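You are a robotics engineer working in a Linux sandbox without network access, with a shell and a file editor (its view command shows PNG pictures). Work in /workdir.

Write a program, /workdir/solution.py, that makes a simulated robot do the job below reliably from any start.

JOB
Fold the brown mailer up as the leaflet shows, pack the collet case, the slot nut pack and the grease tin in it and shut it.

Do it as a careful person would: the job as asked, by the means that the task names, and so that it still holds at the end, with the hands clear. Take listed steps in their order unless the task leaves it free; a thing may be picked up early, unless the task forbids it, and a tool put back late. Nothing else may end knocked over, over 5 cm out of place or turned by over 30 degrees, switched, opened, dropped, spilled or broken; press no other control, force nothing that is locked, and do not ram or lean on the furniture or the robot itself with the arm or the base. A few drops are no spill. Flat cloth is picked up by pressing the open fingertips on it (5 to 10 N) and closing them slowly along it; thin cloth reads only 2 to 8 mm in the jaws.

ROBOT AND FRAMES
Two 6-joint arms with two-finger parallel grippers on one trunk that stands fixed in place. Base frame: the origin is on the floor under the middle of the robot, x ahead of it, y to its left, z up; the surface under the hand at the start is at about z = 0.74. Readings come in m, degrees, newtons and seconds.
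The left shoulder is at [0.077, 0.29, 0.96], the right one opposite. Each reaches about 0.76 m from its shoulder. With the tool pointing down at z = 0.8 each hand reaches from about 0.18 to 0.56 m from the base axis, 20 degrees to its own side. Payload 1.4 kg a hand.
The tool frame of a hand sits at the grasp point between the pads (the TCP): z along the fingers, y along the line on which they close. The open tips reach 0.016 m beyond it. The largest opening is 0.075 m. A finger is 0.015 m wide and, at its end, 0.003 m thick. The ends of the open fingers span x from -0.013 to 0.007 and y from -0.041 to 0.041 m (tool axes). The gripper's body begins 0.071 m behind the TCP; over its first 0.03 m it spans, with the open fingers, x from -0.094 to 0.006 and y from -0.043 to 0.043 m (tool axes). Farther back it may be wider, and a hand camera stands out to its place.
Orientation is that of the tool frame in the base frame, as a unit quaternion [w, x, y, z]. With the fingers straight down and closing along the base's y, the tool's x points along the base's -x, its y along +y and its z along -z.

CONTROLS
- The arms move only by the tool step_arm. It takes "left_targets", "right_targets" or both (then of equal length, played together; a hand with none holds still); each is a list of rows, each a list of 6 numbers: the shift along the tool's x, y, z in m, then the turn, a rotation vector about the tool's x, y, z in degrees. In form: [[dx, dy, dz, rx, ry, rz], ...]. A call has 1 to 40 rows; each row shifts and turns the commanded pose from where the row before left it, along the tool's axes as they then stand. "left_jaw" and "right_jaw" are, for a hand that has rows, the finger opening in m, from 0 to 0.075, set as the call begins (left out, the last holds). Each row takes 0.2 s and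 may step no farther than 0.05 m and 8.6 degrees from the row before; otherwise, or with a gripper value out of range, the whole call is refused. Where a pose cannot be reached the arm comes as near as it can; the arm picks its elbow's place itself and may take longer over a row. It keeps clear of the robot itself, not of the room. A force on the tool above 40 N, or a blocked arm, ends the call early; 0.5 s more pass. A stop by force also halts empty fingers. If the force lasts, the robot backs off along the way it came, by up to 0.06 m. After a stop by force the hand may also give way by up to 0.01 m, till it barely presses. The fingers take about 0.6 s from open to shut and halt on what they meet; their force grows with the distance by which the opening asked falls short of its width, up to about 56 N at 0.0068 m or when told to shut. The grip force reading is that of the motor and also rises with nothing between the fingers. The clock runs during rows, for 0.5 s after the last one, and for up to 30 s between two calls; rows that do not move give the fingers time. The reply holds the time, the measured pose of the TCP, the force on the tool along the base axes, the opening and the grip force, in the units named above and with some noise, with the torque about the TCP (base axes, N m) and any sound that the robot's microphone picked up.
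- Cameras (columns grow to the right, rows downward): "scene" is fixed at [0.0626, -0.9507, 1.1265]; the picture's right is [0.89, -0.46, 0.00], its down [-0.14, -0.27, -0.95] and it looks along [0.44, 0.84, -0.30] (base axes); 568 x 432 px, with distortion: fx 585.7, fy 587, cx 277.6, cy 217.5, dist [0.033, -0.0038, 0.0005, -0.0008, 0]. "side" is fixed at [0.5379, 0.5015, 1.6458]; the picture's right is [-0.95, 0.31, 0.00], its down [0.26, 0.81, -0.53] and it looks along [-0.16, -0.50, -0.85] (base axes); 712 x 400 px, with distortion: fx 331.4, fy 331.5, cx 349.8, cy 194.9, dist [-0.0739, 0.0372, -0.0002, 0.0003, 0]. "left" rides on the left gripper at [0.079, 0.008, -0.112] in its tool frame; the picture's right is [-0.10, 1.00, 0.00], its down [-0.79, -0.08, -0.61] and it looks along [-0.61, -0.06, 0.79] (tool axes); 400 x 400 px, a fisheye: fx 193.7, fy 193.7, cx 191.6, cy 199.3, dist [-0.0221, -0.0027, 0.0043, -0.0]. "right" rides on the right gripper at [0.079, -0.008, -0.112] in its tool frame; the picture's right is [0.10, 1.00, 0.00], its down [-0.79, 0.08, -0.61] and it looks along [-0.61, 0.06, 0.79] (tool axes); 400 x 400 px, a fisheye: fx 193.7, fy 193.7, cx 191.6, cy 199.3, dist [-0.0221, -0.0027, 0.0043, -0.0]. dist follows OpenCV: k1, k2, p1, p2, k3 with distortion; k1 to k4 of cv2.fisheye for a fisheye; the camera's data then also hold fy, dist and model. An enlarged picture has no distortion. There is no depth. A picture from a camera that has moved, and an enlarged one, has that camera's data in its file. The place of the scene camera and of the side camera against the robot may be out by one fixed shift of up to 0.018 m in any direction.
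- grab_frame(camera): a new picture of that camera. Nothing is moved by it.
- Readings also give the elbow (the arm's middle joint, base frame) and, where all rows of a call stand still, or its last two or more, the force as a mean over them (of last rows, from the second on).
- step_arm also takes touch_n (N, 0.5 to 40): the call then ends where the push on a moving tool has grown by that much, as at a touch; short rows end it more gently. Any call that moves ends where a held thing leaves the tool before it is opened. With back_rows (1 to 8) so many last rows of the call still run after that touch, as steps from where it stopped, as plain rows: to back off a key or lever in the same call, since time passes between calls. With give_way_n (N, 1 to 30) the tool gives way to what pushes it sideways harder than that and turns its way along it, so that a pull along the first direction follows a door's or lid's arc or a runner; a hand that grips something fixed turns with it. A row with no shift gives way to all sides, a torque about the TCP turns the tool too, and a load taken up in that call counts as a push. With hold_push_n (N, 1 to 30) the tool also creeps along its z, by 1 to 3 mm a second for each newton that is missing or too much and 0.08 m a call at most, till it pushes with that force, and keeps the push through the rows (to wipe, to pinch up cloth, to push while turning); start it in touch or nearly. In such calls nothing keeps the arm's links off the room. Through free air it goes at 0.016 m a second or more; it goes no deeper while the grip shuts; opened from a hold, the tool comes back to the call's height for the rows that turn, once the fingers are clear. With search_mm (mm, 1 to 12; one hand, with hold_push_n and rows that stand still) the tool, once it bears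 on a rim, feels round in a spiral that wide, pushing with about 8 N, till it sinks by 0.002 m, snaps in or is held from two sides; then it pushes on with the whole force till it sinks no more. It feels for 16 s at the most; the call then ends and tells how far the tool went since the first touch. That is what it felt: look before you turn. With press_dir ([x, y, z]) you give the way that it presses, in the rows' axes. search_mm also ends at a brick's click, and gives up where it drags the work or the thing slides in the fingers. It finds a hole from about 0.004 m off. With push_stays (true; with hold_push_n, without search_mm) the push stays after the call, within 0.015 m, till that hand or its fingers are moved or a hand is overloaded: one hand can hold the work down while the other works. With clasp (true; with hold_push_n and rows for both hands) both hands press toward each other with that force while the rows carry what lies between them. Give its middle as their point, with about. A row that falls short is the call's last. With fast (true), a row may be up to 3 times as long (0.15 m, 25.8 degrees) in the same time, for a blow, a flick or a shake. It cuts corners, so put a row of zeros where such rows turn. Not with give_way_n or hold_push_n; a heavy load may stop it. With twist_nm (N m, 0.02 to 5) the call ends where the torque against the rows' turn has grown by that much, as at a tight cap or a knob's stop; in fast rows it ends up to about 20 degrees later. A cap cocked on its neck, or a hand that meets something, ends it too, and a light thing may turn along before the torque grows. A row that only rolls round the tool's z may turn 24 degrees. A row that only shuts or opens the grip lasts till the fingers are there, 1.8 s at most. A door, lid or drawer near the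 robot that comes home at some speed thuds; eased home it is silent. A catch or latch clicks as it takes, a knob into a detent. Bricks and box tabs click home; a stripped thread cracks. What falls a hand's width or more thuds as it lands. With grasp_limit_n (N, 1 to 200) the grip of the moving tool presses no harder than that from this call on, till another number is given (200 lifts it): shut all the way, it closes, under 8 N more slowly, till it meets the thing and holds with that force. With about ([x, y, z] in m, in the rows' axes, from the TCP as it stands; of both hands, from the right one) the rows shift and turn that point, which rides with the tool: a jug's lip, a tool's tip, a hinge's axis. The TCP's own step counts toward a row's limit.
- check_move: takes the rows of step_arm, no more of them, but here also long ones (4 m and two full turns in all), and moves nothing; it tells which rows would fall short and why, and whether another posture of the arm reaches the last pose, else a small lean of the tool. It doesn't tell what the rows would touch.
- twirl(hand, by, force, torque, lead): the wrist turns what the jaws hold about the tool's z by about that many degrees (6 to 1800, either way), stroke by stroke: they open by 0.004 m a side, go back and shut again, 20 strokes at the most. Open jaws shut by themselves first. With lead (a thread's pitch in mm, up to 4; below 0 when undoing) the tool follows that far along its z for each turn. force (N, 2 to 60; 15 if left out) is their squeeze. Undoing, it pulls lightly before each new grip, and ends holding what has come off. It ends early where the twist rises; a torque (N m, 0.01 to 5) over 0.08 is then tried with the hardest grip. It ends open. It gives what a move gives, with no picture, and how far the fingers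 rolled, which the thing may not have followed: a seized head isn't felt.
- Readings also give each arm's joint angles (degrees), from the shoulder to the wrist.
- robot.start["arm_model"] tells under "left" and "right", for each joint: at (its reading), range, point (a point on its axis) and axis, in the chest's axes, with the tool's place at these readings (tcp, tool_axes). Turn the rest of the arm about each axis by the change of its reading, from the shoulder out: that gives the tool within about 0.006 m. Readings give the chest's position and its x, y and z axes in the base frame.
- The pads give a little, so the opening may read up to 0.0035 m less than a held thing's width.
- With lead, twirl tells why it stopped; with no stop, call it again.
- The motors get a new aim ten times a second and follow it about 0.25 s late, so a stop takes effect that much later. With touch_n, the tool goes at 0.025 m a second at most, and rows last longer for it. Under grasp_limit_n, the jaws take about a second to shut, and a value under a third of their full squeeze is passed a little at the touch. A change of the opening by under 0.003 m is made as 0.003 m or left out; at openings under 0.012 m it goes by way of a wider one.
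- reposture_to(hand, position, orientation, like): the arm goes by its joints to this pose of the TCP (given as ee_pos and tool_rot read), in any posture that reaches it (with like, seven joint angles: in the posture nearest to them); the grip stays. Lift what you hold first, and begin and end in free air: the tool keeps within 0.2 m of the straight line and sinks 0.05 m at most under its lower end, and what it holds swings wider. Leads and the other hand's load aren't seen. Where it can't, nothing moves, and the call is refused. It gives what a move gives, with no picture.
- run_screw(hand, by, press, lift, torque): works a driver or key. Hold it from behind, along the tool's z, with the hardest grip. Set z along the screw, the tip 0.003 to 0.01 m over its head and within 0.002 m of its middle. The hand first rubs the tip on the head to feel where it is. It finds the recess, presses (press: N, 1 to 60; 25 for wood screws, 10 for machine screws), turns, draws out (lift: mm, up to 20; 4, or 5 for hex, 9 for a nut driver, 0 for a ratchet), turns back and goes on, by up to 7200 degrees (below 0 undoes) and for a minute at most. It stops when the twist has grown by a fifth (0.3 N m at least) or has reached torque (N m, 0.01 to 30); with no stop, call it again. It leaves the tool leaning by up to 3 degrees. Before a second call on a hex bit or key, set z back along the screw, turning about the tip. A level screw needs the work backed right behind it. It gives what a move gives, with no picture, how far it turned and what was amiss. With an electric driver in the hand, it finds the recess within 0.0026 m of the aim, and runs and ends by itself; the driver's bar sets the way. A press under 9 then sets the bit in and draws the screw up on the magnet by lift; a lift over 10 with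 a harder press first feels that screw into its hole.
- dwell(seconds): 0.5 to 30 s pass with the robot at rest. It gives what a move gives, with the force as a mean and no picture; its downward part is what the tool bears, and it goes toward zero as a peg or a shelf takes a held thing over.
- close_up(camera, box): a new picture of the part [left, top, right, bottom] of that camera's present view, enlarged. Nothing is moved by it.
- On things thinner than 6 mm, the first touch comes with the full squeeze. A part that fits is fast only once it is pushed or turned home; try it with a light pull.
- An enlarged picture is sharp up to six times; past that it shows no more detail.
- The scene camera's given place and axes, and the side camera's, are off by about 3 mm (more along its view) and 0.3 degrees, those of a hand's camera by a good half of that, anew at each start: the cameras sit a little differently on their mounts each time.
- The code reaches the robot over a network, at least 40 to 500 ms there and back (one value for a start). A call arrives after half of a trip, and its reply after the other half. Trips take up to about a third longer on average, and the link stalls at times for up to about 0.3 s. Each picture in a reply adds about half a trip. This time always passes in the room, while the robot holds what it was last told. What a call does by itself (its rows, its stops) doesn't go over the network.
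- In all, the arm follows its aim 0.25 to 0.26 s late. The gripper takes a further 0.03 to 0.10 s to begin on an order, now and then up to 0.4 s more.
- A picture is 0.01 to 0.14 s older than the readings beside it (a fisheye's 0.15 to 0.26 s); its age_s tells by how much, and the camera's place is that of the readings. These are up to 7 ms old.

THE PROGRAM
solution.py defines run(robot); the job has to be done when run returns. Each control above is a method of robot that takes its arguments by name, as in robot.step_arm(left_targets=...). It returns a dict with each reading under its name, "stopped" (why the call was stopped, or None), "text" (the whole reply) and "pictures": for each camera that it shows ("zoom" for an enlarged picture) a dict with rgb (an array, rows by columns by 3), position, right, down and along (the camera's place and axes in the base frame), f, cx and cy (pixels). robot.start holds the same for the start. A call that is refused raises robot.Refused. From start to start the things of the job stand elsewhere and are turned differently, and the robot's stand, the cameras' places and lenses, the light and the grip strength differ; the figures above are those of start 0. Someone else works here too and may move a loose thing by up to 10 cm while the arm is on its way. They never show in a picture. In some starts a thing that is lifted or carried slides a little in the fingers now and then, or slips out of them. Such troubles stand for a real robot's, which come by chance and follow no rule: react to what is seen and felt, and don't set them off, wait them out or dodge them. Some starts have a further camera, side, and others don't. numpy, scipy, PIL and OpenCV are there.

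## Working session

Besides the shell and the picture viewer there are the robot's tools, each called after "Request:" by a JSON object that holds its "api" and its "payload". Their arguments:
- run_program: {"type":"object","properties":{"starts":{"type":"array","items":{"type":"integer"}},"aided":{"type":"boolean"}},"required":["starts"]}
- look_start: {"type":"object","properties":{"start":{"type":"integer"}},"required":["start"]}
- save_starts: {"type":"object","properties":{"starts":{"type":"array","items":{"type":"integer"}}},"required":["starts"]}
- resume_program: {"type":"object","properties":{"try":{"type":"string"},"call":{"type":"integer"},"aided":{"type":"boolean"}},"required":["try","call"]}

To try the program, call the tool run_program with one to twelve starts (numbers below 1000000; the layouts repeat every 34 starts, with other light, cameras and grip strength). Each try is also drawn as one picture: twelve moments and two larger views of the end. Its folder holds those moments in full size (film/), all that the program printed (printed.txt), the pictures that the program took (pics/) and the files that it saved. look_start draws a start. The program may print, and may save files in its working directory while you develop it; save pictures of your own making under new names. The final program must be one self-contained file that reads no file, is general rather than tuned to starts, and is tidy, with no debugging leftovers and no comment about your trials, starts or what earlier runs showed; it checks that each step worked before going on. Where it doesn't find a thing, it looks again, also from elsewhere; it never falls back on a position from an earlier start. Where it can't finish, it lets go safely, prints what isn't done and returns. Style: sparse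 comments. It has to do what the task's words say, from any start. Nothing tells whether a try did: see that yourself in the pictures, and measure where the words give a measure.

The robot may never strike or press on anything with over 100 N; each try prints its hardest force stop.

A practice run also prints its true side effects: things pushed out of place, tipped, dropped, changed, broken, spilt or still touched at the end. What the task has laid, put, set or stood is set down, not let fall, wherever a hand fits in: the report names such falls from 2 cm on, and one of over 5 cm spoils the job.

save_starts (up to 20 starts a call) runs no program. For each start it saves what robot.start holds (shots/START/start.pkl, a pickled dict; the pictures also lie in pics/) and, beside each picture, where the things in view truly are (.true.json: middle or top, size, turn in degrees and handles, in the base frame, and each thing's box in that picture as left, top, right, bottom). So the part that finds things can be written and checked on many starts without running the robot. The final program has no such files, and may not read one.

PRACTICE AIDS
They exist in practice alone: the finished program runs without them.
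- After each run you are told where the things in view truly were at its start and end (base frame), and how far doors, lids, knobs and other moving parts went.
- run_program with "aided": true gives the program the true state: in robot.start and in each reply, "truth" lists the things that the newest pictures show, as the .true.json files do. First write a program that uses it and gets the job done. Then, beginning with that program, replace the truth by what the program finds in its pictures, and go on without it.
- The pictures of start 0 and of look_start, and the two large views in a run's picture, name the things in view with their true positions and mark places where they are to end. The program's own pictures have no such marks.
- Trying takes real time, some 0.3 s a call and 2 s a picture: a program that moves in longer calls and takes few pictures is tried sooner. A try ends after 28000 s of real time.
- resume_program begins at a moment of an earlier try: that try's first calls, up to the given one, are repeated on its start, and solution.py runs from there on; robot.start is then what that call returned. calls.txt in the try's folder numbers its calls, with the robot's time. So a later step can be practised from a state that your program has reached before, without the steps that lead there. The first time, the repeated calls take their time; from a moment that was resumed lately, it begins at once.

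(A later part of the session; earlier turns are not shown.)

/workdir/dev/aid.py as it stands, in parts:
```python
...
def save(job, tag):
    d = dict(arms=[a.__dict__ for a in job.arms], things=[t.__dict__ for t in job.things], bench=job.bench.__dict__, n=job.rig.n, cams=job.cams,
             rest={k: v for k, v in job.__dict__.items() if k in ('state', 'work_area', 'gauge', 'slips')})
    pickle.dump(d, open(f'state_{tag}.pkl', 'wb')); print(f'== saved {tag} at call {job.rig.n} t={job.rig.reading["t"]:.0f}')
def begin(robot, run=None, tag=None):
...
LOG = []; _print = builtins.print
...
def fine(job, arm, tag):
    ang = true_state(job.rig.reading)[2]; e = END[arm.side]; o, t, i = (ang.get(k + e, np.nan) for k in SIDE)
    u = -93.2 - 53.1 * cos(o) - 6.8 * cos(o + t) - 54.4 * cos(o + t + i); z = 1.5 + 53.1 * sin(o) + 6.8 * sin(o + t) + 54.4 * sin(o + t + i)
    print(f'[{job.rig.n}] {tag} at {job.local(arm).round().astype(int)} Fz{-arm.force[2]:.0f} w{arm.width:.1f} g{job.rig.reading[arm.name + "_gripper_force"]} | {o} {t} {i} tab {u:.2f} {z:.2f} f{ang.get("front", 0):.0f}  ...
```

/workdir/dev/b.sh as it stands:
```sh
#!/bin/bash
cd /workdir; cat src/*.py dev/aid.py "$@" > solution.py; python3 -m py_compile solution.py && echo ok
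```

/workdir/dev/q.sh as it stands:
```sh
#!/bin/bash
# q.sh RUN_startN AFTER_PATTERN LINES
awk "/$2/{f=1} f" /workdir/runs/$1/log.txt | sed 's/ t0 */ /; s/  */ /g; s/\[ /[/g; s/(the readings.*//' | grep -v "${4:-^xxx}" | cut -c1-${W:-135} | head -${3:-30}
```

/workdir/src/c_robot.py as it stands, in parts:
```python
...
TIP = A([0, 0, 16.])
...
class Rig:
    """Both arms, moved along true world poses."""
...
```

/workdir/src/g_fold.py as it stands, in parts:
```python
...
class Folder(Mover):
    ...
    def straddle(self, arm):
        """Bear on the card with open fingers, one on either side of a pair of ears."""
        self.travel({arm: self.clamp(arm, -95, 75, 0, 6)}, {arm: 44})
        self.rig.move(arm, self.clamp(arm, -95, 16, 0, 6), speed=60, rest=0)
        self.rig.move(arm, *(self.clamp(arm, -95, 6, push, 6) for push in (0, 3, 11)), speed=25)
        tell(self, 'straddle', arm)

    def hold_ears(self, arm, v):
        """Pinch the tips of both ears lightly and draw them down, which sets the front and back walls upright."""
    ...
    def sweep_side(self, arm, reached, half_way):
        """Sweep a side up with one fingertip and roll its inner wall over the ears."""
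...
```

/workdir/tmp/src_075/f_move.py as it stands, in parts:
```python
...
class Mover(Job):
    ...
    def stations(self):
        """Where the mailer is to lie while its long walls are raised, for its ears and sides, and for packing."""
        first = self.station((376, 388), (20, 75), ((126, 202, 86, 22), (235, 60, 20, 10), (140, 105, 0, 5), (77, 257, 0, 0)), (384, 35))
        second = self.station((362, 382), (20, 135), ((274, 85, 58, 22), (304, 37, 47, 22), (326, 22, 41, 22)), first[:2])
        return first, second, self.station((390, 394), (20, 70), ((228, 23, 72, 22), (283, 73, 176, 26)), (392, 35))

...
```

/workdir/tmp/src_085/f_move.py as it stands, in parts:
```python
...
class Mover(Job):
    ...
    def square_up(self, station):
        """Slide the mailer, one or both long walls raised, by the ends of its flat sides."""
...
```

```bash
cd /workdir && dev/q.sh 093_start85 'saved e' 110
```

```text
== saved e at call 187 t=469
[192] span -8 z -0.7 -1.1 | 400,36 y-82.7 t2 back=72 wingL=-2 outerL=2
[194] drag [[-204, 0], [204, 0]] (3, 3) [389.8 23.7 -84.1] -> [386. 30.5 -90. ] | 396,38 y-88.7 back=70 outerL=1
[197] seen [397.1 31.4 -89.3] err [1.1 -6.6 -0.7] beL=80/74
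[201] span -7 z -0.5 -1.4 | 403,33 y-87.8 t2 front=85 back=66
[203] drag [[-204, 0], [204, 0]] (3, 3) [397.1 31.4 -89.3] -> [386. 30.5 -90. ] | 395,35 y-87.7 front=83 back=68
[206] seen [395.5 27.8 -88.4] err [0.5 -7.2 -0.6] beL=80/75 feR=86/83
[209] straddle at [-97 0 5] F [1 3 -15] w43.6 | 395,35 y-87.6 wingR=-1
[213] prised 24 r50/54 at [-196 0 20] F [5 2 0] w52.4 | 395,35 y-87.7 outerR=5 topR=8 innerR=7
[214] prised 53 r51/54 at [-181 0 41] F [4 0 -2] w52.2 | 395,35 y-87.6 outerR=1 topR=33 innerR=16
[215] prised 62 r50/54 at [-174 -1 44] F [2 -1 -1] w52.2 | 395,35 y-87.6 topR=43
[216] let go | 395,35 y-87.6 topR=18 innerR=3
[222] under at [-191 -4 3] F [0 0 -1] w32.0 | 395,35 y-87.6 
[223] scooped | 395,35 y-87.6 outerR=15
[230] (90, 38, 17, 12, 38, 50, 3, 28, 0) at [-60 -4 80] F [0 1 -3] w49.8 | 395,35 y-87.6 feR=90 beR=95 outerR=90 topR=45 innerR=15
[238] ears at [-92 2 20] F [0 0 0] w2.4 | 395,35 y-87.6 feL=88
[239] ears held at [-89 3 10] F [1 1 -14] w2.4 | 395,35 y-87.6 front=93 feL=91
[243] (90, 88, 58, 0, 36, 56, 3, 42, 1) at [-51 2 30] F [-1 3 -6] w56.0 | 395,35 y-87.6 feR=93 topR=40 innerR=89
[245] shut 52.4 at [-81 5 30] F [1 4 -6] w26.4 | 395,35 y-87.6 feR=90 beR=89 topR=31 innerR=114
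[247] eased 48.6 at [-82 5 30] F [0 3 -5] w25.8 | 395,35 y-87.4 back=70 feL=92
[249] eased 47.6 at [-82 6 30] F [1 3 -6] w23.6 | 396,35 y-87.3 topR=34 innerR=115
[251] eased 51.3 at [-84 5 30] F [1 3 -5] w20.4 | 396,35 y-87.3 back=72 topR=37 innerR=117
[254] shut 48.2 at [-86 6 30] F [2 4 -9] w16.2 | 396,35 y-87.3 back=74 topR=42 innerR=119
[256] eased 30.9 at [-88 6 30] F [2 4 -8] w11.2 | 396,35 y-87.3 back=76 topR=48 innerR=123
[258] eased 31.4 at [-88 7 30] F [2 4 -8] w10.4 | 396,35 y-87.1 back=78
[260] eased 22.8 at [-88 8 30] F [2 3 -7] w10.4 | 396,35 y-86.9 topR=49
[261] slid 10 at [-89 6 28] F [2 3 -17] w9.0 | 396,35 y-86.9 back=80 topR=55 innerR=122
[262] slid 14 at [-90 6 24] F [1 3 -21] w9.0 | 396,35 y-86.9 topR=58
[263] slid 18 at [-92 3 18] F [1 2 -21] w9.0 | 396,35 y-86.9 topR=59 innerR=120
[264] slid 22 at [-93 2 14] F [-2 0 -22] w9.0 | 396,35 y-86.9 
 [265] text: right hand short: row 1 (row 1: the arm would meet the robot's body; short by 0.015 m and 3.0 degrees)
[275] ears at [-93 4 24] F [0 1 -1] w2.0 | 395,34 y-87.6 front=85 feL=86 beL=66 topR=56 innerR=118
[276] ears held at [-89 6 16] F [1 6 -21] w2.0 | 395,34 y-87.6 front=92 feL=90
[277] shut 29.6 at [-90 2 18] F [0 -1 0] w8.4 | 395,34 y-87.6 topR=57 innerR=122
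[279] eased 10.2 at [-90 2 18] F [0 -1 0] w8.8 | 395,34 y-87.6 innerR=121
[280] slid 10 at [-90 -1 16] F [-1 -2 -8] w8.8 | 395,34 y-88.0 topR=60
[281] slid 14 at [-92 -2 14] F [1 1 -18] w8.6 | 395,34 y-87.9 innerR=119
[282] slid 18 at [-93 -3 13] F [1 1 -20] w8.6 | 395,34 y-87.9 
[283] slid 22 at [-96 -6 9] F [0 1 -24] w8.8 | 395,34 y-87.9 
 [284] text: right hand short: row 1 (row 1: the arm would meet the robot's body; short by 0.02 m and 4.0 degrees)
[294] ears at [-89 11 25] F [0 0 0] w2.8 | 396,32 y-87.8 front=85 feL=89 beL=89 topR=56
[295] ears held at [-89 6 7] F [1 1 -14] w2.8 | 395,32 y-87.7 front=90 back=92
[296] shut 27.1 at [-94 0 14] F [0 0 0] w8.4 | 395,32 y-87.7 topR=58 innerR=122
[298] eased 17.3 at [-94 0 14] F [0 0 0] w8.6 | 395,32 y-87.7 
[299] slid 10 at [-94 -5 11] F [0 -2 -5] w8.6 | 395,32 y-88.1 topR=59 innerR=120
[300] slid 14 at [-94 -6 10] F [-1 1 -14] w8.6 | 395,32 y-88.1 
[301] slid 18 at [-96 -8 8] F [0 0 -20] w8.6 | 395,32 y-88.1 
[302] slid 22 at [-99 -10 3] F [0 2 -24] w8.6 | 395,32 y-88.1 topR=60 innerR=119
[305] shut 17.5 at [-94 0 12] F [-1 0 0] w8.6 | 395,32 y-88.1 t1 topR=58 innerR=121
[306] slid 10 at [-95 -5 8] F [-2 -2 -3] w8.6 | 394,32 y-88.8 
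[307] slid 14 at [-95 -6 7] F [-1 -2 -13] w8.6 | 394,32 y-88.8 topR=60
[308] slid 18 at [-97 -8 5] F [-2 -1 -17] w8.6 | 394,32 y-88.8 innerR=120
[318] ears at [-90 5 22] F [0 0 0] w2.8 | 394,32 y-88.6 t1 front=85 feL=88 beL=87 topR=55
[319] ears held at [-88 6 10] F [0 1 -14] w2.8 | 394,31 y-88.5 t1 front=92 feL=90 beL=90
[320] shut 26.9 at [-93 -1 14] F [0 0 0] w8.4 | 394,31 y-88.5 t1 topR=57 innerR=122
[322] eased 15.0 at [-93 -1 15] F [-1 -1 0] w8.8 | 394,31 y-88.5 t1 
[323] slid 10 at [-94 -5 10] F [-2 -2 -4] w8.8 | 393,31 y-88.8 topR=59 innerR=120
[324] slid 14 at [-95 -6 9] F [-1 0 -16] w8.8 | 393,31 y-88.8 
[325] slid 18 at [-95 -7 8] F [0 0 -20] w8.8 | 393,31 y-88.8 
[326] slid 22 at [-97 -9 5] F [1 0 -22] w8.8 | 393,31 y-88.8 
[334] out | 393,31 y-88.7 front=84 back=81 feL=85 beL=80 feR=86 beR=79 outerR=52 topR=34 innerR=73
[341] seen [394.4 24.4 -89.4] err [1.4 -6.6 -0.9] beL=80/74 topR=34/52 innerR=73/63
[345] straddle at [-96 -1 5] F [1 1 -14] w43.8 | 393,31 y-88.8 
[348] caught | 394,31 y-88.6 back=77 beR=84 outerR=72
[349] caught | 394,31 y-88.5 feR=88 beR=87 outerR=80 innerR=84
[350] caught | 394,31 y-88.5 feR=89 beR=89 outerR=87 topR=36 innerR=99
[358] ears at [-91 8 15] F [0 1 -1] w2.8 | 394,31 y-88.6 feL=89 beL=89 innerR=98
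[359] ears held at [-91 5 6] F [1 3 -13] w2.8 | 394,31 y-88.5 t1 front=87 back=86 topR=38
[361] shut 32.3 at [-89 3 20] F [-2 -2 0] w8.4 | 394,31 y-88.5 beR=90 outerR=90 topR=57 innerR=122
[363] eased 20.7 at [-89 4 20] F [-2 -1 0] w8.6 | 394,31 y-88.6 topR=58 innerR=121
[364] slid 10 at [-90 1 17] F [-1 -2 -7] w8.6 | 394,31 y-88.7 
[365] slid 14 at [-90 -1 15] F [1 2 -17] w8.6 | 394,31 y-88.6 topR=60 innerR=120
[366] slid 18 at [-91 -2 14] F [0 2 -22] w8.6 | 394,31 y-88.6 
[367] slid 22 at [-94 -5 9] F [0 1 -24] w8.6 | 394,31 y-88.6 
 [368] text: right hand short: row 1 (row 1: the arm would meet the robot's body; short by 0.019 m and 3.0 degrees)
[371] shut 28.8 at [-89 4 19] F [-1 -1 0] w8.4 | 394,31 y-88.8 topR=58 innerR=121
[373] eased 16.9 at [-89 4 20] F [0 -1 0] w8.6 | 394,31 y-88.8 
[374] slid 10 at [-90 1 17] F [-1 -1 -6] w8.6 | 394,31 y-89.0 topR=59 innerR=120
[375] slid 14 at [-90 0 16] F [0 1 -16] w8.6 | 394,31 y-89.0 
[376] slid 18 at [-91 -2 14] F [1 1 -21] w8.6 | 394,31 y-89.0 
[377] slid 22 at [-94 -4 10] F [0 0 -23] w8.6 | 394,31 y-89.0 topR=61 innerR=119
 [378] text: right hand short: row 1 (row 1: the arm would meet the robot's body; short by 0.017 m and 3.0 degrees)
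[388] ears at [-93 4 16] F [0 1 -1] w3.0 | 393,30 y-89.3 feL=84 beL=84 topR=56
[389] ears held at [-91 1 7] F [-1 2 -12] w3.0 | 393,30 y-89.3 back=92 feL=88 beL=87
[390] shut 26.8 at [-90 2 19] F [0 0 1] w8.4 | 393,30 y-89.3 topR=58 innerR=122
[392] eased 10.0 at [-90 2 19] F [0 -1 0] w8.8 | 393,30 y-89.3 front=88
[393] slid 10 at [-91 -1 16] F [-1 -1 -8] w8.8 | 393,30 y-89.3 topR=60 innerR=120
[394] slid 14 at [-91 -1 13] F [1 3 -19] w8.4 | 393,30 y-89.3 
[395] slid 18 at [-93 -3 12] F [1 2 -22] w8.4 | 393,30 y-89.3 
[396] slid 22 at [-95 -7 7] F [1 3 -26] w8.4 | 393,30 y-89.3 
[406] ears at [-92 9 15] F [0 0 0] w2.8 | 394,33 y-89.0 front=85 feL=90 beL=90 topR=57
[407] ears held at [-91 8 9] F [0 3 -14] w2.8 | 394,32 y-89.0 
[408] shut 33.9 at [-88 5 17] F [-2 -1 0] w8.4 | 394,32 y-89.0 t1 innerR=122
[410] eased 10.9 at [-88 4 17] F [-1 -1 0] w8.8 | 394,32 y-89.0 topR=59
[411] slid 10 at [-88 1 14] F [-2 -3 -5] w8.8 | 393,32 y-89.5 innerR=120
[412] slid 14 at [-89 -1 12] F [0 1 -14] w8.8 | 393,32 y-89.5 topR=60
[413] slid 18 at [-90 -2 11] F [-1 0 -16] w8.8 | 393,32 y-89.5 
[414] slid 22 at [-91 -4 8] F [-1 -1 -21] w8.4 | 393,32 y-89.5 
 [415] text: right hand short: row 1 (row 1: the arm would meet the robot's body; short by 0.023 m and 4.0 degrees)
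[418] shut 35.1 at [-88 3 18] F [-2 -1 0] w8.6 | 393,32 y-89.5 t1 
[420] eased 33.2 at [-88 3 18] F [-2 -1 1] w8.4 | 393,32 y-89.5 t1 topR=58 innerR=122
[422] eased 35.4 at [-88 3 18] F [-2 -2 0] w8.4 | 393,32 y-89.5 t1 
[424] eased 9.4 at [-88 3 19] F [-2 -1 0] w9.0 | 393,32 y-89.5 t1 
[425] slid 10 at [-89 -2 13] F [-1 -2 -3] w9.0 | 392,33 y-90.2 topR=60 innerR=120
[426] slid 14 at [-89 -3 12] F [-1 0 -13] w9.0 | 392,33 y-90.2 
[427] slid 18 at [-89 -4 9] F [-2 -1 -16] w9.2 | 392,33 y-90.2 
[428] slid 22 at [-92 -6 3] F [-3 -2 -16] w9.2 | 392,33 y-90.2 
[438] ears at [-93 4 17] F [0 0 1] w2.4 | 391,31 y-90.3 t1 feL=88 beL=87 topR=55
[439] ears held at [-89 2 14] F [2 9 -24] w2.4 | 392,31 y-90.2 t1 feL=92 beL=92
[440] shut 24.9 at [-89 1 17] F [-2 -2 0] w8.6 | 392,31 y-90.1 t1 topR=58 innerR=122
```

```bash
cd /workdir && dev/q.sh 093_start76 'saved w' 70; ls runs/093_start76 runs/093_start76/film
```

```text
== saved w at call 393 t=936
[396] collet [236.5 -193.5] err [1.5 -1.5] -1
 [397] text: right hand short: row 2 (row 2: the arm would meet the robot's body; short by 0.005 m and 0.0 degrees)
[400] collet [236.5 -192.5] err [1.5 -0.5] -1
[407] collet [235. -195.] err [-0. -3.] -0
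[423] down at [49 -5 7] F [0 1 -6] w41.3 | 389,37 y-89.8 front=89 lid=-1
[429] seen [393.9 35.2 -90.2] err [4.9 -1.8 -0.4] lid=-1/2 wingL=4/7
[429] {'coll': ([48, -6, 13], 0), 'slot': ([295, -28, 11], 0), 'grea': ([-434, 68, 9], 0)} | 389,37 y-89.8 
[432] slot n [451. -230.5] err [151. 82.5] 80
packing the slot nut pack: the slot nut pack is out of reach
[441] seen [393.7 34.3 -90.2] err [4.7 -2.7 -0.2] wingL=4/7 topR=83/78 innerR=97/100
packing the slot nut pack: the slot nut pack is out of reach
[448] seen [393.6 34.9 -89.9] err [4.6 -2.1 -0.2] lid=-1/2 tuck=0/-4 outerL=90/86 topR=83/78 innerR=97/100
packing the slot nut pack: the slot nut pack is out of reach
[455] seen [393.6 34.5 -90.1] err [4.6 -2.5 -0.4] lid=-1/2 topL=82/78 topR=83/78 innerR=97/100
packing the slot nut pack: the slot nut pack is out of reach
[462] seen [393.3 35.5 -90.3] err [4.3 -1.5 -0.6] lid=-1/3 wingL=4/7 topL=82/77 topR=83/77 innerR=97/100
packing the slot nut pack: the slot nut pack is out of reach
[469] seen [393.6 34.2 -90. ] err [4.6 -2.8 -0.4] lid=-1/2 topL=82/76 innerL=98/101 topR=83/77 innerR=97/100
FAILED Trouble('packing the slot nut pack failed') [('pack', 1705), ('attempt', 932)]
[469] | 389,37 y-89.7 
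runs/093_start76:
calls.txt
film
film.png
log.txt
pics
printed.txt
solution.py
state_a.pkl
state_b.pkl
state_e.pkl
state_f.pkl
state_s.pkl
state_w.pkl

runs/093_start76/film:
00_0s.png
01_45s.png
02_75s.png
03_120s.png
04_171s.png
05_246s.png
06_311s.png
07_448s.png
08_628s.png
09_819s.png
10_909s.png
11_1060s.png
```

```bash
cd /workdir && dev/q.sh 093_start93 'saved e' 75; for s in 68 69 72 82 83 91 99 76 84 96; do echo "== $s"; awk '/saved e/{f=1} /saved w/{f=0} f' runs/093_start$s/log.txt | grep -c 'slid 10'; done
```

```text
== saved e at call 204 t=512
[208] span 2 z -1.6 -1.7 | 382,76 y-87.6 back=79 wingL=1
[210] drag [[-204, 0], [204, 0]] (3, 3) [376.4 78.6 -86.9] -> [374. 81.8 -90. ] | 379,77 y-90.4 wingL=-0
[213] seen [376.2 79.3 -89.9] err [-2.8 2.3 0.4] feL=86/75
[216] straddle at [-96 2 3] F [1 2 -12] w43.9 | 379,77 y-90.3 
[220] prised 24 r51/54 at [-196 0 21] F [6 1 0] w52.5 | 379,77 y-90.3 outerR=4 topR=8 innerR=7
[221] prised 56 r52/54 at [-179 -1 43] F [4 1 -3] w52.5 | 379,77 y-90.3 outerR=-0 topR=36 innerR=17
[222] let go | 379,77 y-90.3 topR=13 innerR=2
[228] under at [-191 -3 5] F [0 0 -1] w31.9 | 379,77 y-90.3 
[229] scooped | 379,77 y-90.3 outerR=18 topR=14 innerR=4
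[236] (90, 38, 17, 12, 38, 50, 3, 28, 0) at [-60 -3 83] F [1 0 -3] w50.0 | 379,77 y-90.2 back=76 feR=90 beR=93 outerR=90 topR=39 innerR
[242] ears at [-92 5 17] F [1 0 0] w2.7 | 379,77 y-90.2 feL=88 beL=89
[243] ears held at [-92 4 4] F [-1 0 -10] w2.7 | 379,77 y-90.2 front=92 back=86 beR=90 topR=41 innerR=13
[247] (90, 88, 58, 0, 36, 56, 3, 42, 1) at [-63 -2 21] F [0 1 -2] w56.1 | 379,77 y-90.2 topR=72 innerR=78
[249] shut 27.4 at [-89 4 20] F [-2 -1 0] w8.8 | 379,77 y-90.2 topR=69 innerR=111
[251] eased 15.1 at [-89 4 20] F [-2 -1 0] w9.0 | 379,77 y-90.2 
[252] slid 10 at [-88 2 18] F [-2 -2 -7] w9.0 | 379,77 y-90.4 
[253] slid 14 at [-89 0 17] F [0 1 -18] w9.0 | 379,77 y-90.4 
[254] slid 18 at [-89 -1 14] F [0 0 -20] w9.2 | 379,77 y-90.4 
[255] slid 22 at [-92 -3 7] F [-2 -1 -20] w9.2 | 379,77 y-90.4 
[258] shut 28.4 at [-88 4 20] F [-1 -1 0] w8.8 | 379,77 y-90.4 t1 topR=68 innerR=112
[260] eased 35.0 at [-89 4 22] F [-2 -1 0] w8.6 | 379,77 y-90.4 
[262] eased 17.4 at [-88 4 22] F [-1 -1 0] w8.8 | 379,77 y-90.4 topR=66 innerR=114
[263] slid 10 at [-88 1 20] F [0 -1 -6] w8.8 | 379,77 y-90.5 
[264] slid 14 at [-88 0 19] F [1 3 -17] w8.8 | 379,77 y-90.5 
[265] slid 18 at [-89 -1 17] F [2 1 -21] w8.6 | 379,77 y-90.5 
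[266] slid 22 at [-91 -3 13] F [1 3 -25] w8.6 | 379,77 y-90.5 
 [267] text: right hand short: row 1 (row 1: the arm would meet the robot's body; short by 0.013 m and 2.0 degrees)
[277] ears at [-93 5 19] F [0 0 -1] w2.7 | 378,77 y-90.7 back=83 topR=64 innerR=110
[278] ears held at [-92 1 6] F [0 0 -9] w2.7 | 378,77 y-90.7 back=92
[279] shut 28.5 at [-89 4 21] F [-1 0 0] w8.6 | 378,77 y-90.7 innerR=115
[281] eased 15.7 at [-89 3 21] F [0 0 0] w8.8 | 378,77 y-90.7 
[282] slid 10 at [-89 2 19] F [-1 -1 -9] w8.8 | 378,77 y-90.7 
[283] slid 14 at [-89 0 19] F [0 2 -17] w8.8 | 378,77 y-90.7 
[284] slid 18 at [-90 -1 15] F [1 1 -22] w9.0 | 378,77 y-90.7 
 [285] text: right hand short: row 1 (row 1: the arm would meet the robot's body; short by 0.005 m and 1.0 degrees)
[292] ears at [-91 10 17] F [0 1 0] w2.3 | 378,76 y-89.6 front=85 innerR=114
[293] ears held at [-91 8 14] F [0 9 -26] w2.3 | 378,75 y-89.8 
[294] shut 37.3 at [-92 -1 12] F [-1 -1 0] w8.4 | 378,75 y-89.8 innerR=117
[296] eased 12.8 at [-92 -2 11] F [-1 -1 0] w8.8 | 379,75 y-89.7 topR=62
[297] slid 10 at [-91 -5 10] F [-1 -1 -10] w8.8 | 379,75 y-89.8 beL=90
[298] slid 14 at [-91 -7 8] F [0 0 -17] w9.0 | 379,75 y-90.0 feL=90
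[299] slid 18 at [-93 -8 1] F [0 0 -19] w9.2 | 379,75 y-90.0 topR=64
[302] shut 37.4 at [-91 -4 7] F [-1 -1 0] w8.4 | 379,75 y-90.0 
[304] eased 17.7 at [-92 -4 8] F [-2 -1 0] w8.8 | 379,75 y-90.2 topR=67 innerR=113
[305] slid 10 at [-91 -8 6] F [-2 -2 -7] w8.8 | 379,75 y-90.3 
[315] ears at [-89 7 18] F [0 1 0] w2.9 | 379,72 y-90.0 t1 feL=87 beL=87 topR=63
[316] ears held at [-88 7 6] F [-1 0 -11] w2.9 | 379,72 y-90.0 t1 front=92 feL=89 beL=89
[317] shut 36.9 at [-95 -6 7] F [0 0 0] w8.4 | 379,72 y-90.0 t1 innerR=116
[319] eased 35.5 at [-95 -6 7] F [0 0 1] w8.4 | 379,72 y-90.0 t1 
[321] eased 35.5 at [-95 -6 7] F [-1 0 0] w8.4 | 379,72 y-90.0 t1 
[323] eased 8.6 at [-95 -6 7] F [0 0 0] w9.0 | 379,72 y-90.0 t1 
[324] slid 10 at [-94 -10 3] F [-1 -2 -7] w9.0 | 378,72 y-90.7 
[332] out | 375,75 y-90.0 front=84 back=80 feL=86 beL=80 feR=83 beR=79 outerR=52 topR=38 innerR=70
[339] seen [372. 77.1 -89.9] err [-3. 2.1 0.1] feL=86/75 topR=38/56 innerR=70/53
[342] straddle at [-96 3 3] F [0 -1 -10] w43.9 | 375,75 y-90.0 
[345] caught | 375,75 y-90.0 back=77 feR=86 beR=84 outerR=71
[346] caught | 375,75 y-90.0 front=82 feR=87 beR=88 outerR=80 innerR=78
[347] caught | 375,75 y-90.0 feR=89 outerR=86 topR=43 innerR=92
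[355] ears at [-91 8 19] F [0 0 0] w2.7 | 375,75 y-90.0 feL=89 beL=89
[356] ears held at [-91 3 4] F [-1 -1 -9] w2.7 | 375,75 y-89.7 front=91 back=91 topR=45
[358] shut 25.7 at [-88 4 19] F [-3 -1 0] w8.6 | 374,75 y-89.8 beR=90 outerR=90 topR=61 innerR=118
[360] eased 17.0 at [-88 4 20] F [-2 -1 0] w8.8 | 374,75 y-89.8 
[361] slid 10 at [-88 1 18] F [-1 -1 -8] w8.8 | 374,75 y-90.0 
[362] slid 14 at [-88 0 17] F [0 1 -16] w8.8 | 374,75 y-90.0 
[363] slid 18 at [-89 -2 16] F [0 1 -21] w8.8 | 374,75 y-90.0 topR=63 innerR=117
 [364] text: right hand short: row 1 (row 1: the arm would meet the robot's body; short by 0.012 m and 2.0 degrees)
[367] shut 34.6 at [-88 3 16] F [-2 -1 0] w8.6 | 374,75 y-90.0 
[369] eased 33.3 at [-88 2 17] F [-2 0 0] w8.6 | 374,75 y-90.0 
[371] eased 34.9 at [-88 2 17] F [-2 0 0] w8.6 | 374,75 y-90.0 
[373] eased 34.5 at [-88 2 17] F [-2 -1 0] w8.6 | 374,75 y-90.0 
[374] slid 10 at [-89 -1 15] F [-3 -2 -7] w8.4 | 373,75 y-90.3 
[375] slid 14 at [-89 -2 14] F [-1 1 -16] w8.4 | 373,75 y-90.3 
[376] slid 18 at [-90 -4 13] F [-1 0 -21] w8.4 | 373,75 y-90.3 
 [377] text: right hand short: row 1 (row 1: the arm would meet the robot's body; short by 0.009 m and 2.0 degrees)
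== 68
4
== 69
2
== 72
2
== 82
2
== 83
2
== 91
2
== 99
2
== 76
2
== 84
2
== 96
15
```

```bash
cd /workdir; cat dev/x6.py
```

```text
def run(robot): play(robot, 'w', '076_start36', 'e', fresh=False)
```

```bash
cd /workdir && for s in 69 72 82 83 91 99 76 84 68; do echo "== $s"; awk '/saved e/{f=1} /saved w/{f=0} f' runs/093_start$s/log.txt | grep -E 'shut|eased|slid|ears held|\(90, 88|click' | sed 's/ t0 */ /; s/  */ /g; s/\[ /[/g; s/[0-9]*,[-0-9]* y-[0-9.]*//; s/(90, 88.*1) at/roll/' | cut -c1-100 | head -18; done
```

```text
== 69
[187] ears held at [-92 3 3] F [0 0 -10] w2.9 |  front=91 back=91 beR=90 topR=43 innerR=15
[191] roll [-61 -4 21] F [0 1 -2] w56.0 |  outerR=88 topR=98 innerR=47
[193] shut 34.5 at [-89 2 21] F [-1 0 0] w8.7 |  outerR=90 topR=69 innerR=111
[195] eased 22.0 at [-89 2 21] F [-1 0 0] w8.7 |  
[197] eased 18.2 at [-89 2 21] F [0 0 0] w9.0 |  
[198] slid 10 at [-88 0 19] F [-1 -1 -8] w9.0 |  
[199] slid 14 at [-89 -1 17] F [0 2 -18] w9.0 |  topR=76 innerR=105
 [200] text: heard: click, click
[200] slid 18 at [-89 -3 15] F [0 2 -21] w9.0 |  topR=81 innerR=100
[243] roll [-63 -6 21] F [0 1 -3] w56.0 |  outerL=88 topL=98 innerL=48
[245] shut 36.2 at [-91 1 21] F [-1 -1 1] w8.7 |  back=87 outerL=90 topL=71 innerL=109
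[247] eased 10.4 at [-90 1 21] F [0 0 0] w9.3 |  topL=77 innerL=104
[248] slid 10 at [-90 -2 19] F [-1 -2 -6] w9.3 |  
 [249] text: heard: click, click
[249] slid 14 at [-90 -3 16] F [1 0 -15] w9.3 |  back=89 topL=80 innerL=100
== 72
[306] ears held at [-94 3 3] F [0 0 -9] w3.1 |  front=87 back=89 beR=90
[310] roll [-63 -1 19] F [0 2 -3] w55.9 |  outerR=88 topR=98 innerR=49
[312] shut 33.6 at [-89 4 21] F [-1 -1 1] w8.6 |  outerR=90 topR=71 innerR=109
[314] eased 10.2 at [-89 5 21] F [1 0 0] w9.1 |  topR=77 innerR=103
[315] slid 10 at [-89 2 19] F [-2 -1 -9] w9.4 |  topR=80 innerR=100
 [316] text: heard: click, click
[316] slid 14 at [-89 1 17] F [0 1 -16] w8.8 |  
[360] roll [-63 -4 22] F [-1 0 -3] w56.2 |  outerL=88 topL=98 innerL=46
[362] shut 14.6 at [-91 1 23] F [-1 -1 1] w9.1 |  t1 back=87 outerL=90 topL=73 innerL=107
[363] slid 10 at [-91 -2 19] F [-1 -2 -7] w9.1 |  
[364] slid 14 at [-91 -4 16] F [1 2 -18] w9.1 |  topL=78 innerL=103
 [365] text: left hand short: row 1 (row 1: the arm would meet the robot's body; short by 0.022 m an
== 82
[253] ears held at [-92 2 4] F [1 2 -13] w2.8 |  front=85 back=89 feL=87
[257] roll [-64 -3 20] F [0 2 -2] w56.0 |  beR=89 outerR=88 topR=97 innerR=51
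[259] shut 35.9 at [-90 2 19] F [-2 -1 2] w8.6 |  outerR=90 topR=69 innerR=111
[261] eased 17.8 at [-90 2 20] F [-1 -1 0] w8.8 |  
[262] slid 10 at [-91 1 18] F [-1 -1 -8] w8.8 |  
[263] slid 14 at [-92 -1 17] F [-1 2 -16] w8.8 |  
[264] slid 18 at [-93 -1 16] F [1 2 -21] w9.0 |  topR=77 innerR=104
 [265] text: heard: click, click
[265] slid 22 at [-97 -5 11] F [0 1 -24] w9.0 |  topR=80 innerR=100
[309] roll [-61 -2 21] F [0 1 -1] w56.0 |  outerL=88 topL=87 innerL=61
[311] shut 36.9 at [-89 2 21] F [-1 -1 1] w8.6 |  back=87 outerL=90 topL=71 innerL=109
[313] eased 12.3 at [-89 2 21] F [0 0 0] w9.0 |  
[314] slid 10 at [-88 -1 18] F [-1 -1 -6] w9.0 |  
[315] slid 14 at [-88 -2 16] F [-1 1 -14] w9.2 |  topL=78 innerL=103
 [316] text: heard: click, click
[316] slid 18 at [-88 -3 13] F [-1 1 -20] w9.2 |  topL=81 innerL=100
== 83
[223] ears held at [-94 3 4] F [1 2 -13] w3.0 |  front=87 back=89
[227] roll [-62 -3 20] F [-1 1 -2] w55.9 |  outerR=88 topR=98 innerR=48
[229] shut 26.5 at [-89 4 22] F [0 0 0] w8.9 |  outerR=90 topR=70 innerR=110
[231] eased 35.7 at [-89 3 22] F [0 -1 0] w8.6 |  
[233] eased 37.3 at [-89 3 22] F [0 -1 0] w8.6 |  
[235] eased 13.4 at [-90 5 22] F [0 0 -1] w8.9 |  
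[236] slid 10 at [-88 2 19] F [0 -1 -9] w8.9 |  
[237] slid 14 at [-88 0 15] F [-1 1 -16] w8.9 |  topR=80 innerR=101
[238] slid 18 at [-88 -2 13] F [0 1 -22] w8.9 |  
[239] slid 22 at [-90 -6 8] F [0 1 -24] w8.9 |  
 [241] text: heard: click, click
[285] roll [-62 -3 21] F [0 2 -1] w56.2 |  outerL=88 topL=94 innerL=53
[287] shut 25.1 at [-89 2 23] F [-1 -1 1] w8.9 |  outerL=90 topL=70 innerL=110
[289] eased 17.7 at [-89 2 22] F [-1 0 0] w8.9 |  
[290] slid 10 at [-90 1 21] F [0 0 -8] w8.9 |  
[291] slid 14 at [-90 -1 20] F [1 3 -19] w8.9 |  
 [292] text: heard: click, click
[292] slid 18 at [-91 -2 18] F [-2 2 -22] w9.2 |  topL=81 innerL=100
== 91
[281] ears held at [-93 3 3] F [1 2 -13] w3.0 |  front=89 back=87 feL=86
[285] roll [-63 -4 20] F [0 1 -1] w56.1 |  beR=89 outerR=88 topR=96 innerR=52
[287] shut 31.1 at [-90 2 22] F [-1 -1 1] w8.7 |  outerR=90 topR=70 innerR=110
[289] eased 32.0 at [-90 2 22] F [0 0 0] w8.7 |  
[291] eased 32.3 at [-90 2 22] F [1 0 0] w8.7 |  
[293] eased 8.8 at [-90 2 22] F [0 0 0] w9.1 |  
[294] slid 10 at [-89 0 20] F [-2 -1 -8] w9.1 |  
 [295] text: heard: click, click
[295] slid 14 at [-90 -2 18] F [1 1 -18] w8.9 |  topR=81 innerR=100
[340] roll [-65 -5 18] F [-1 2 -3] w56.1 |  outerL=89 topL=96 innerL=55
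[342] shut 29.8 at [-90 2 20] F [-1 -1 2] w8.8 |  outerL=90 topL=71 innerL=109
[344] eased 32.3 at [-90 3 20] F [0 0 0] w8.7 |  topL=70 innerL=110
[346] eased 22.8 at [-89 2 20] F [0 -1 0] w8.8 |  
[348] eased 13.9 at [-90 2 20] F [0 -1 0] w9.0 |  
[349] slid 10 at [-89 0 18] F [0 -1 -8] w9.0 |  
[350] slid 14 at [-90 -2 15] F [0 0 -16] w9.2 |  topL=78 innerL=102
 [351] text: heard: click, click
[351] slid 18 at [-91 -3 13] F [0 1 -21] w9.2 |  back=89 topL=80 innerL=100
== 99
[312] ears held at [-92 3 5] F [-1 2 -13] w2.9 |  back=86 beR=90
[316] roll [-61 -1 22] F [0 1 -2] w56.0 |  outerR=88 topR=89 innerR=56
[318] shut 35.3 at [-89 5 22] F [-2 -2 2] w8.6 |  outerR=90 topR=69 innerR=111
[320] eased 35.8 at [-89 5 22] F [-1 -1 0] w8.6 |  
[322] eased 29.1 at [-89 4 23] F [-1 -1 0] w8.6 |  
[324] eased 24.4 at [-88 5 23] F [-1 -1 0] w8.8 |  
[325] slid 10 at [-89 3 21] F [-1 -1 -8] w8.8 |  
[326] slid 14 at [-90 2 20] F [2 2 -18] w8.8 |  
[327] slid 18 at [-89 1 19] F [2 1 -22] w8.8 |  
[331] shut 39.0 at [-89 6 25] F [1 0 0] w8.6 |  
[333] eased 32.1 at [-89 7 26] F [1 0 0] w8.6 |  
[335] eased 29.0 at [-89 7 26] F [1 0 0] w8.6 |  
[337] eased 13.5 at [-89 7 27] F [1 0 0] w9.0 |  
[338] slid 10 at [-89 6 25] F [0 0 -8] w9.0 |  
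 [339] text: heard: click, click
[339] slid 14 at [-89 4 22] F [1 1 -18] w8.8 |  topR=80 innerR=100
[413] roll [-61 -4 21] F [-1 1 -3] w56.0 |  outerL=88 topL=98 innerL=49
[415] shut 35.6 at [-89 3 21] F [-1 -1 1] w8.6 |  outerL=90 topL=73 innerL=108
== 76
[301] ears held at [-98 4 5] F [0 5 -18] w3.5 |  front=88 back=87 feL=82 beL=81 feR=90 beR=90 topR=4
[305] roll [-60 -1 20] F [0 1 -3] w55.9 |  topR=99 innerR=45
[307] shut 37.8 at [-89 7 19] F [-2 -1 0] w8.6 |  topR=70 innerR=110
[309] eased 13.0 at [-88 5 19] F [-2 -1 0] w8.9 |  
[310] slid 10 at [-89 4 16] F [-1 -1 -8] w8.9 |  topR=71
 [311] text: heard: click, click
[311] slid 14 at [-91 3 14] F [-2 0 -15] w9.2 |  outerR=90 topR=81 innerR=100
[355] roll [-62 -2 21] F [-1 1 -4] w55.9 |  outerL=88 topL=98 innerL=47
[357] shut 35.1 at [-91 3 20] F [-1 -1 1] w8.6 |  outerL=90 topL=73 innerL=107
[359] eased 12.1 at [-91 1 20] F [0 -1 0] w9.2 |  topL=78 innerL=102
[360] slid 10 at [-91 -1 18] F [0 0 -8] w9.2 |  
 [361] text: left hand short: row 1 (row 1: the arm would meet the robot's body; short by 0.004 m an
== 84
[389] ears held at [-92 3 2] F [1 0 -12] w3.0 |  front=92 back=88 beR=90 topR=42 innerR=15
[393] roll [-63 -7 18] F [0 2 -1] w55.9 |  outerR=89 topR=98 innerR=51
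[395] shut 26.9 at [-89 1 22] F [-1 -1 1] w8.9 |  lid=1 outerR=90 topR=72 innerR=108
[397] eased 28.7 at [-89 1 22] F [0 0 0] w8.9 |  
[399] eased 34.9 at [-89 1 22] F [0 0 0] w8.6 |  topR=70 innerR=110
[401] eased 8.7 at [-89 1 22] F [0 0 0] w9.2 |  
[402] slid 10 at [-89 -2 19] F [-1 0 -7] w9.2 |  topR=72 innerR=108
 [403] text: heard: click, click
[403] slid 14 at [-89 -4 16] F [0 1 -15] w9.2 |  topR=80 innerR=100
[448] roll [-63 -5 20] F [-1 2 -2] w56.2 |  outerL=89 topL=98 innerL=50
[450] shut 28.8 at [-89 1 22] F [-1 0 1] w8.9 |  outerL=90 topL=70 innerL=110
[452] eased 22.8 at [-88 2 22] F [-1 -1 0] w8.9 |  
[454] eased 34.7 at [-89 2 22] F [0 0 0] w8.6 |  
[456] eased 15.3 at [-88 2 22] F [0 -1 0] w8.9 |  
[457] slid 10 at [-89 1 20] F [-1 -1 -8] w8.9 |  
 [458] text: heard: click, click
[458] slid 14 at [-90 -1 18] F [0 2 -16] w9.2 |  topL=80 innerL=100
== 68
[249] ears held at [-90 3 5] F [2 2 -16] w2.8 |  front=89 back=85 feL=90 beL=90 feR=90 beR=90 topR=4
[253] roll [-62 -2 22] F [-1 0 -3] w56.0 |  topR=95 innerR=49
[255] shut 34.7 at [-90 3 21] F [-2 -1 2] w8.7 |  topR=70 innerR=110
[257] eased 35.1 at [-90 3 21] F [0 0 0] w8.7 |  
[259] eased 37.7 at [-90 3 21] F [0 0 0] w8.7 |  
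[261] eased 28.7 at [-90 4 21] F [0 0 0] w8.7 |  
[262] slid 10 at [-90 1 18] F [-1 -2 -7] w8.7 |  
[263] slid 14 at [-90 -1 16] F [1 1 -18] w8.7 |  
[264] slid 18 at [-91 -2 15] F [1 2 -22] w8.7 |  
[268] shut 36.0 at [-90 5 23] F [1 -1 0] w8.7 |  
[270] eased 20.1 at [-90 6 23] F [1 0 0] w8.7 |  
[271] slid 10 at [-90 3 20] F [-1 -2 -7] w9.0 |  
[272] slid 14 at [-90 1 19] F [1 2 -16] w9.0 |  
[273] slid 18 at [-91 0 17] F [1 1 -20] w9.0 |  
[286] shut 37.0 at [-90 1 21] F [0 -1 0] w8.7 |  front=91 back=91 feL=89 beL=89 topR=76
[288] eased 35.0 at [-89 4 23] F [0 0 0] w8.7 |  lid=0
[290] eased 18.8 at [-89 5 23] F [1 0 0] w9.0 |  
[291] slid 10 at [-89 3 21] F [-2 0 -7] w9.0 |  
```

```bash
cd /workdir && cat > dev/x6.py <<'EOF'
_tell = tell
def tell(job, tag='', arm=None, at=TIP):
    if arm is not None and tag[:4] in ('shut', 'ease', 'slid', '(90,'): fine(job, arm, tag[:14])
    else: _tell(job, tag, arm, at)
_move = Rig.move
def run(robot):
    job = begin(robot, '093_start93', 'e')
    R, L = job.right, job.left
    try:
        job.square_up(job.stations[1]); job.straddle(L)
        def half(): job.hold_ears(L, 6.5); save(job, 'h'); raise SystemExit
        job.sweep_side(R, lambda *a: 0, half)
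    except SystemExit: pass
    _print(''.join(LOG))
EOF
dev/b.sh dev/x6.py
```

```text
ok
```

Request:
{"api": "resume_program", "payload": {"try": "093_start93", "call": 204, "aided": true}}

```text
start 93: the program ran to its end; ended at 590 s after 42 calls; force stops 0; side effects: mailer is still touched; mailer left front ear is still touched; mailer left back ear is still touched; mailer right inner is still touched; mailer left side is still touched; picture: runs/094_start93/film.png
truly, at the start (base frame, m): brown mailer middle [0.367, -0.035, 0.741], turned -25.0 degrees; collet case middle [0.222, -0.348, 0.75], turned -17.0 degrees; brown mailer inside top [0.369, -0.031, 0.743], turned -25.0 degrees; slot nut pack middle [0.253, -0.206, 0.751], turned -170.0 degrees; grease tin middle [0.238, 0.28, 0.749], turned -63.0 degrees; brown mailer front wall middle [0.333, -0.107, 0.741], turned to 0.0 degrees (shut 90.0, open 0.0); brown mailer right front ear middle [0.436, -0.155, 0.741], turned to -0.0 degrees (shut 90.0, open 0.0); brown mailer left outer wall middle [0.259, 0.017, 0.741], turned to -0.0 degrees (shut 90.0, open 0.0); brown mailer left wall top middle [0.232, 0.029, 0.741], turned to 0.0 degrees (shut 90.0, open 0.0); brown mailer left back ear middle [0.299, 0.085, 0.741], turned to 0.0 degrees (shut 90.0, open 0.0); brown mailer left inner wall middle [0.206, 0.042, 0.741], turned to 0.0 degrees (shut 90.0, open 0.0); brown mailer left front ear middle [0.231, -0.058, 0.741], turned to -0.0 degrees (shut 90.0, open 0.0); brown mailer back wall middle [0.402, 0.038, 0.741], turned to -0.0 degrees (shut 90.0, open 0.0); brown mailer left lid wing middle [0.345, 0.154, 0.741], turned to 0.0 degrees (shut 90.0, open 0.0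); brown mailer right outer wall middle [0.476, -0.086, 0.741], turned to -0.0 degrees (shut 90.0, open 0.0); brown mailer right wall top middle [0.503, -0.099, 0.741], turned to 0.0 degrees (shut 90.0, open 0.0)
truly, at the end (base frame, m): brown mailer middle [0.38, 0.079, 0.741], turned -91.0 degrees; collet case middle [0.222, -0.348, 0.75], turned -17.0 degrees; brown mailer inside top [0.384, 0.079, 0.743], turned -91.0 degrees; slot nut pack middle [0.253, -0.206, 0.751], turned -170.0 degrees; grease tin middle [0.238, 0.28, 0.749], turned -63.0 degrees; brown mailer left front ear middle [0.352, 0.17, 0.766], turned to 88.1 degrees (shut 90.0, open 0.0); brown mailer right inner wall middle [0.378, 0.012, 0.815], turned to 11.3 degrees (shut 90.0, open 0.0); brown mailer left outer wall middle [0.383, 0.199, 0.741], turned to 0.0 degrees (shut 90.0, open 0.0); brown mailer right wall top middle [0.378, -0.012, 0.797], turned to 42.7 degrees (shut 90.0, open 0.0); brown mailer left back ear middle [0.412, 0.169, 0.766], turned to 88.1 degrees (shut 90.0, open 0.0); brown mailer left wall top middle [0.383, 0.229, 0.742], turned to 0.1 degrees (shut 90.0, open 0.0); brown mailer right outer wall middle [0.378, -0.014, 0.768], turned to 90.4 degrees (shut 90.0, open 0.0); brown mailer right front ear middle [0.348, -0.011, 0.766], turned to 89.9 degrees (shut 90.0, open 0.0); brown mailer right lid wing middle [0.43, -0.024, 0.848], turned to -2.6 degrees (shut 90.0, open 0.0); brown mailer right back ear middle [0.408, -0.012, 0.766], turned to 89.9 degrees (shut 90.0, open 0.0); brown mailer left inner wall middle [0.384, 0.258, 0.742], turned to -0.0 degrees (shut 90.0, open 0.0)
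truly, parts that move: brown mailer front wall turns from 90 (shut) to 0 (open) degrees: 0 at the start, -0.1 to 139.8 on the way, 83.4 at the end; brown mailer right front ear turns from 90 (shut) to 0 (open) degrees: -0 at the start, -10.6 to 140.9 on the way, 89.9 at the end; brown mailer left outer wall turns from 90 (shut) to 0 (open) degrees: -0 at the start, -0 to 0.5 on the way, 0 at the end; brown mailer left wall top turns from 90 (shut) to 0 (open) degrees: 0 at the start, -0.1 to 0.1 on the way, 0.1 at the end; brown mailer left back ear turns from 90 (shut) to 0 (open) degrees: 0 at the start, -4.5 to 134.1 on the way, 88.1 at the end; brown mailer left inner wall turns from 90 (shut) to 0 (open) degrees: 0 at the start, -0.1 to 0 on the way, -0 at the end; brown mailer left front ear turns from 90 (shut) to 0 (open) degrees: -0 at the start, -4.5 to 145.8 on the way, 88.1 at the end; brown mailer back wall turns from 90 (shut) to 0 (open) degrees: -0 at the start, -0 to 89.5 on the way, 77.2 at the end
[208] span 2 z -1.7 -1.4 | 381,76 y-87.7 t0 front=83 back=78 feL=86 beL=80 feR=83 beR=78 wingR=-1
[210] drag [[-204, 0], [204, 0]] (3, 3) [376.4  78.6 -86.9] -> [374.   81.8 -90. ] | 380,78 y-91.3 t0 wingL=2
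[213] seen [377.5  80.6 -90.9] err [-2.5  2.6  0.2] feL=86/75
[216] straddle at [-97   2   3] F [  1   0 -10] w43.9 | 380,78 y-91.2 t0 
[220] prised 24 r50/54 at [-196    0   21] F [7 1 0] w52.5 | 380,79 y-91.3 t0 outerR=4 topR=8 innerR=8
[221] prised 51 r51/54 at [-182   -2   40] F [5 0 0] w52.3 | 380,79 y-91.2 t0 topR=28 innerR=15
[222] prised 63 r48/54 at [-172   -2   43] F [ 3  0 -1] w52.3 | 380,79 y-91.2 t0 outerR=8 topR=37
[223] let go | 380,79 y-91.2 t0 outerR=0 topR=14 innerR=2
[229] under at [-192   -3    3] F [ 1  0 -1] w31.9 | 380,79 y-91.2 t0 
[230] scooped | 380,79 y-91.2 t0 back=77 outerR=18
[237] (90, 38, 17, 1 at [-89  -4  74] Fz-1 w50.0 g0.1 | 90.5 40.8 13.1 tab -44.02 91.37 f83 b76
[245] ears at [-93   9  21] F [0 0 0] w2.5 | 380,79 y-91.2 t0 back=76 beL=87 feR=90 beR=93 outerR=90 topR=42 innerR=13
[246] ears held at [-93   4   4] F [ 0 -1 -9] w2.7 | 380,79 y-91.2 t0 front=92 back=92 feL=88 beR=90 wingR=-3 topR=43 innerR=11
== saved h at call 246 t=590
```

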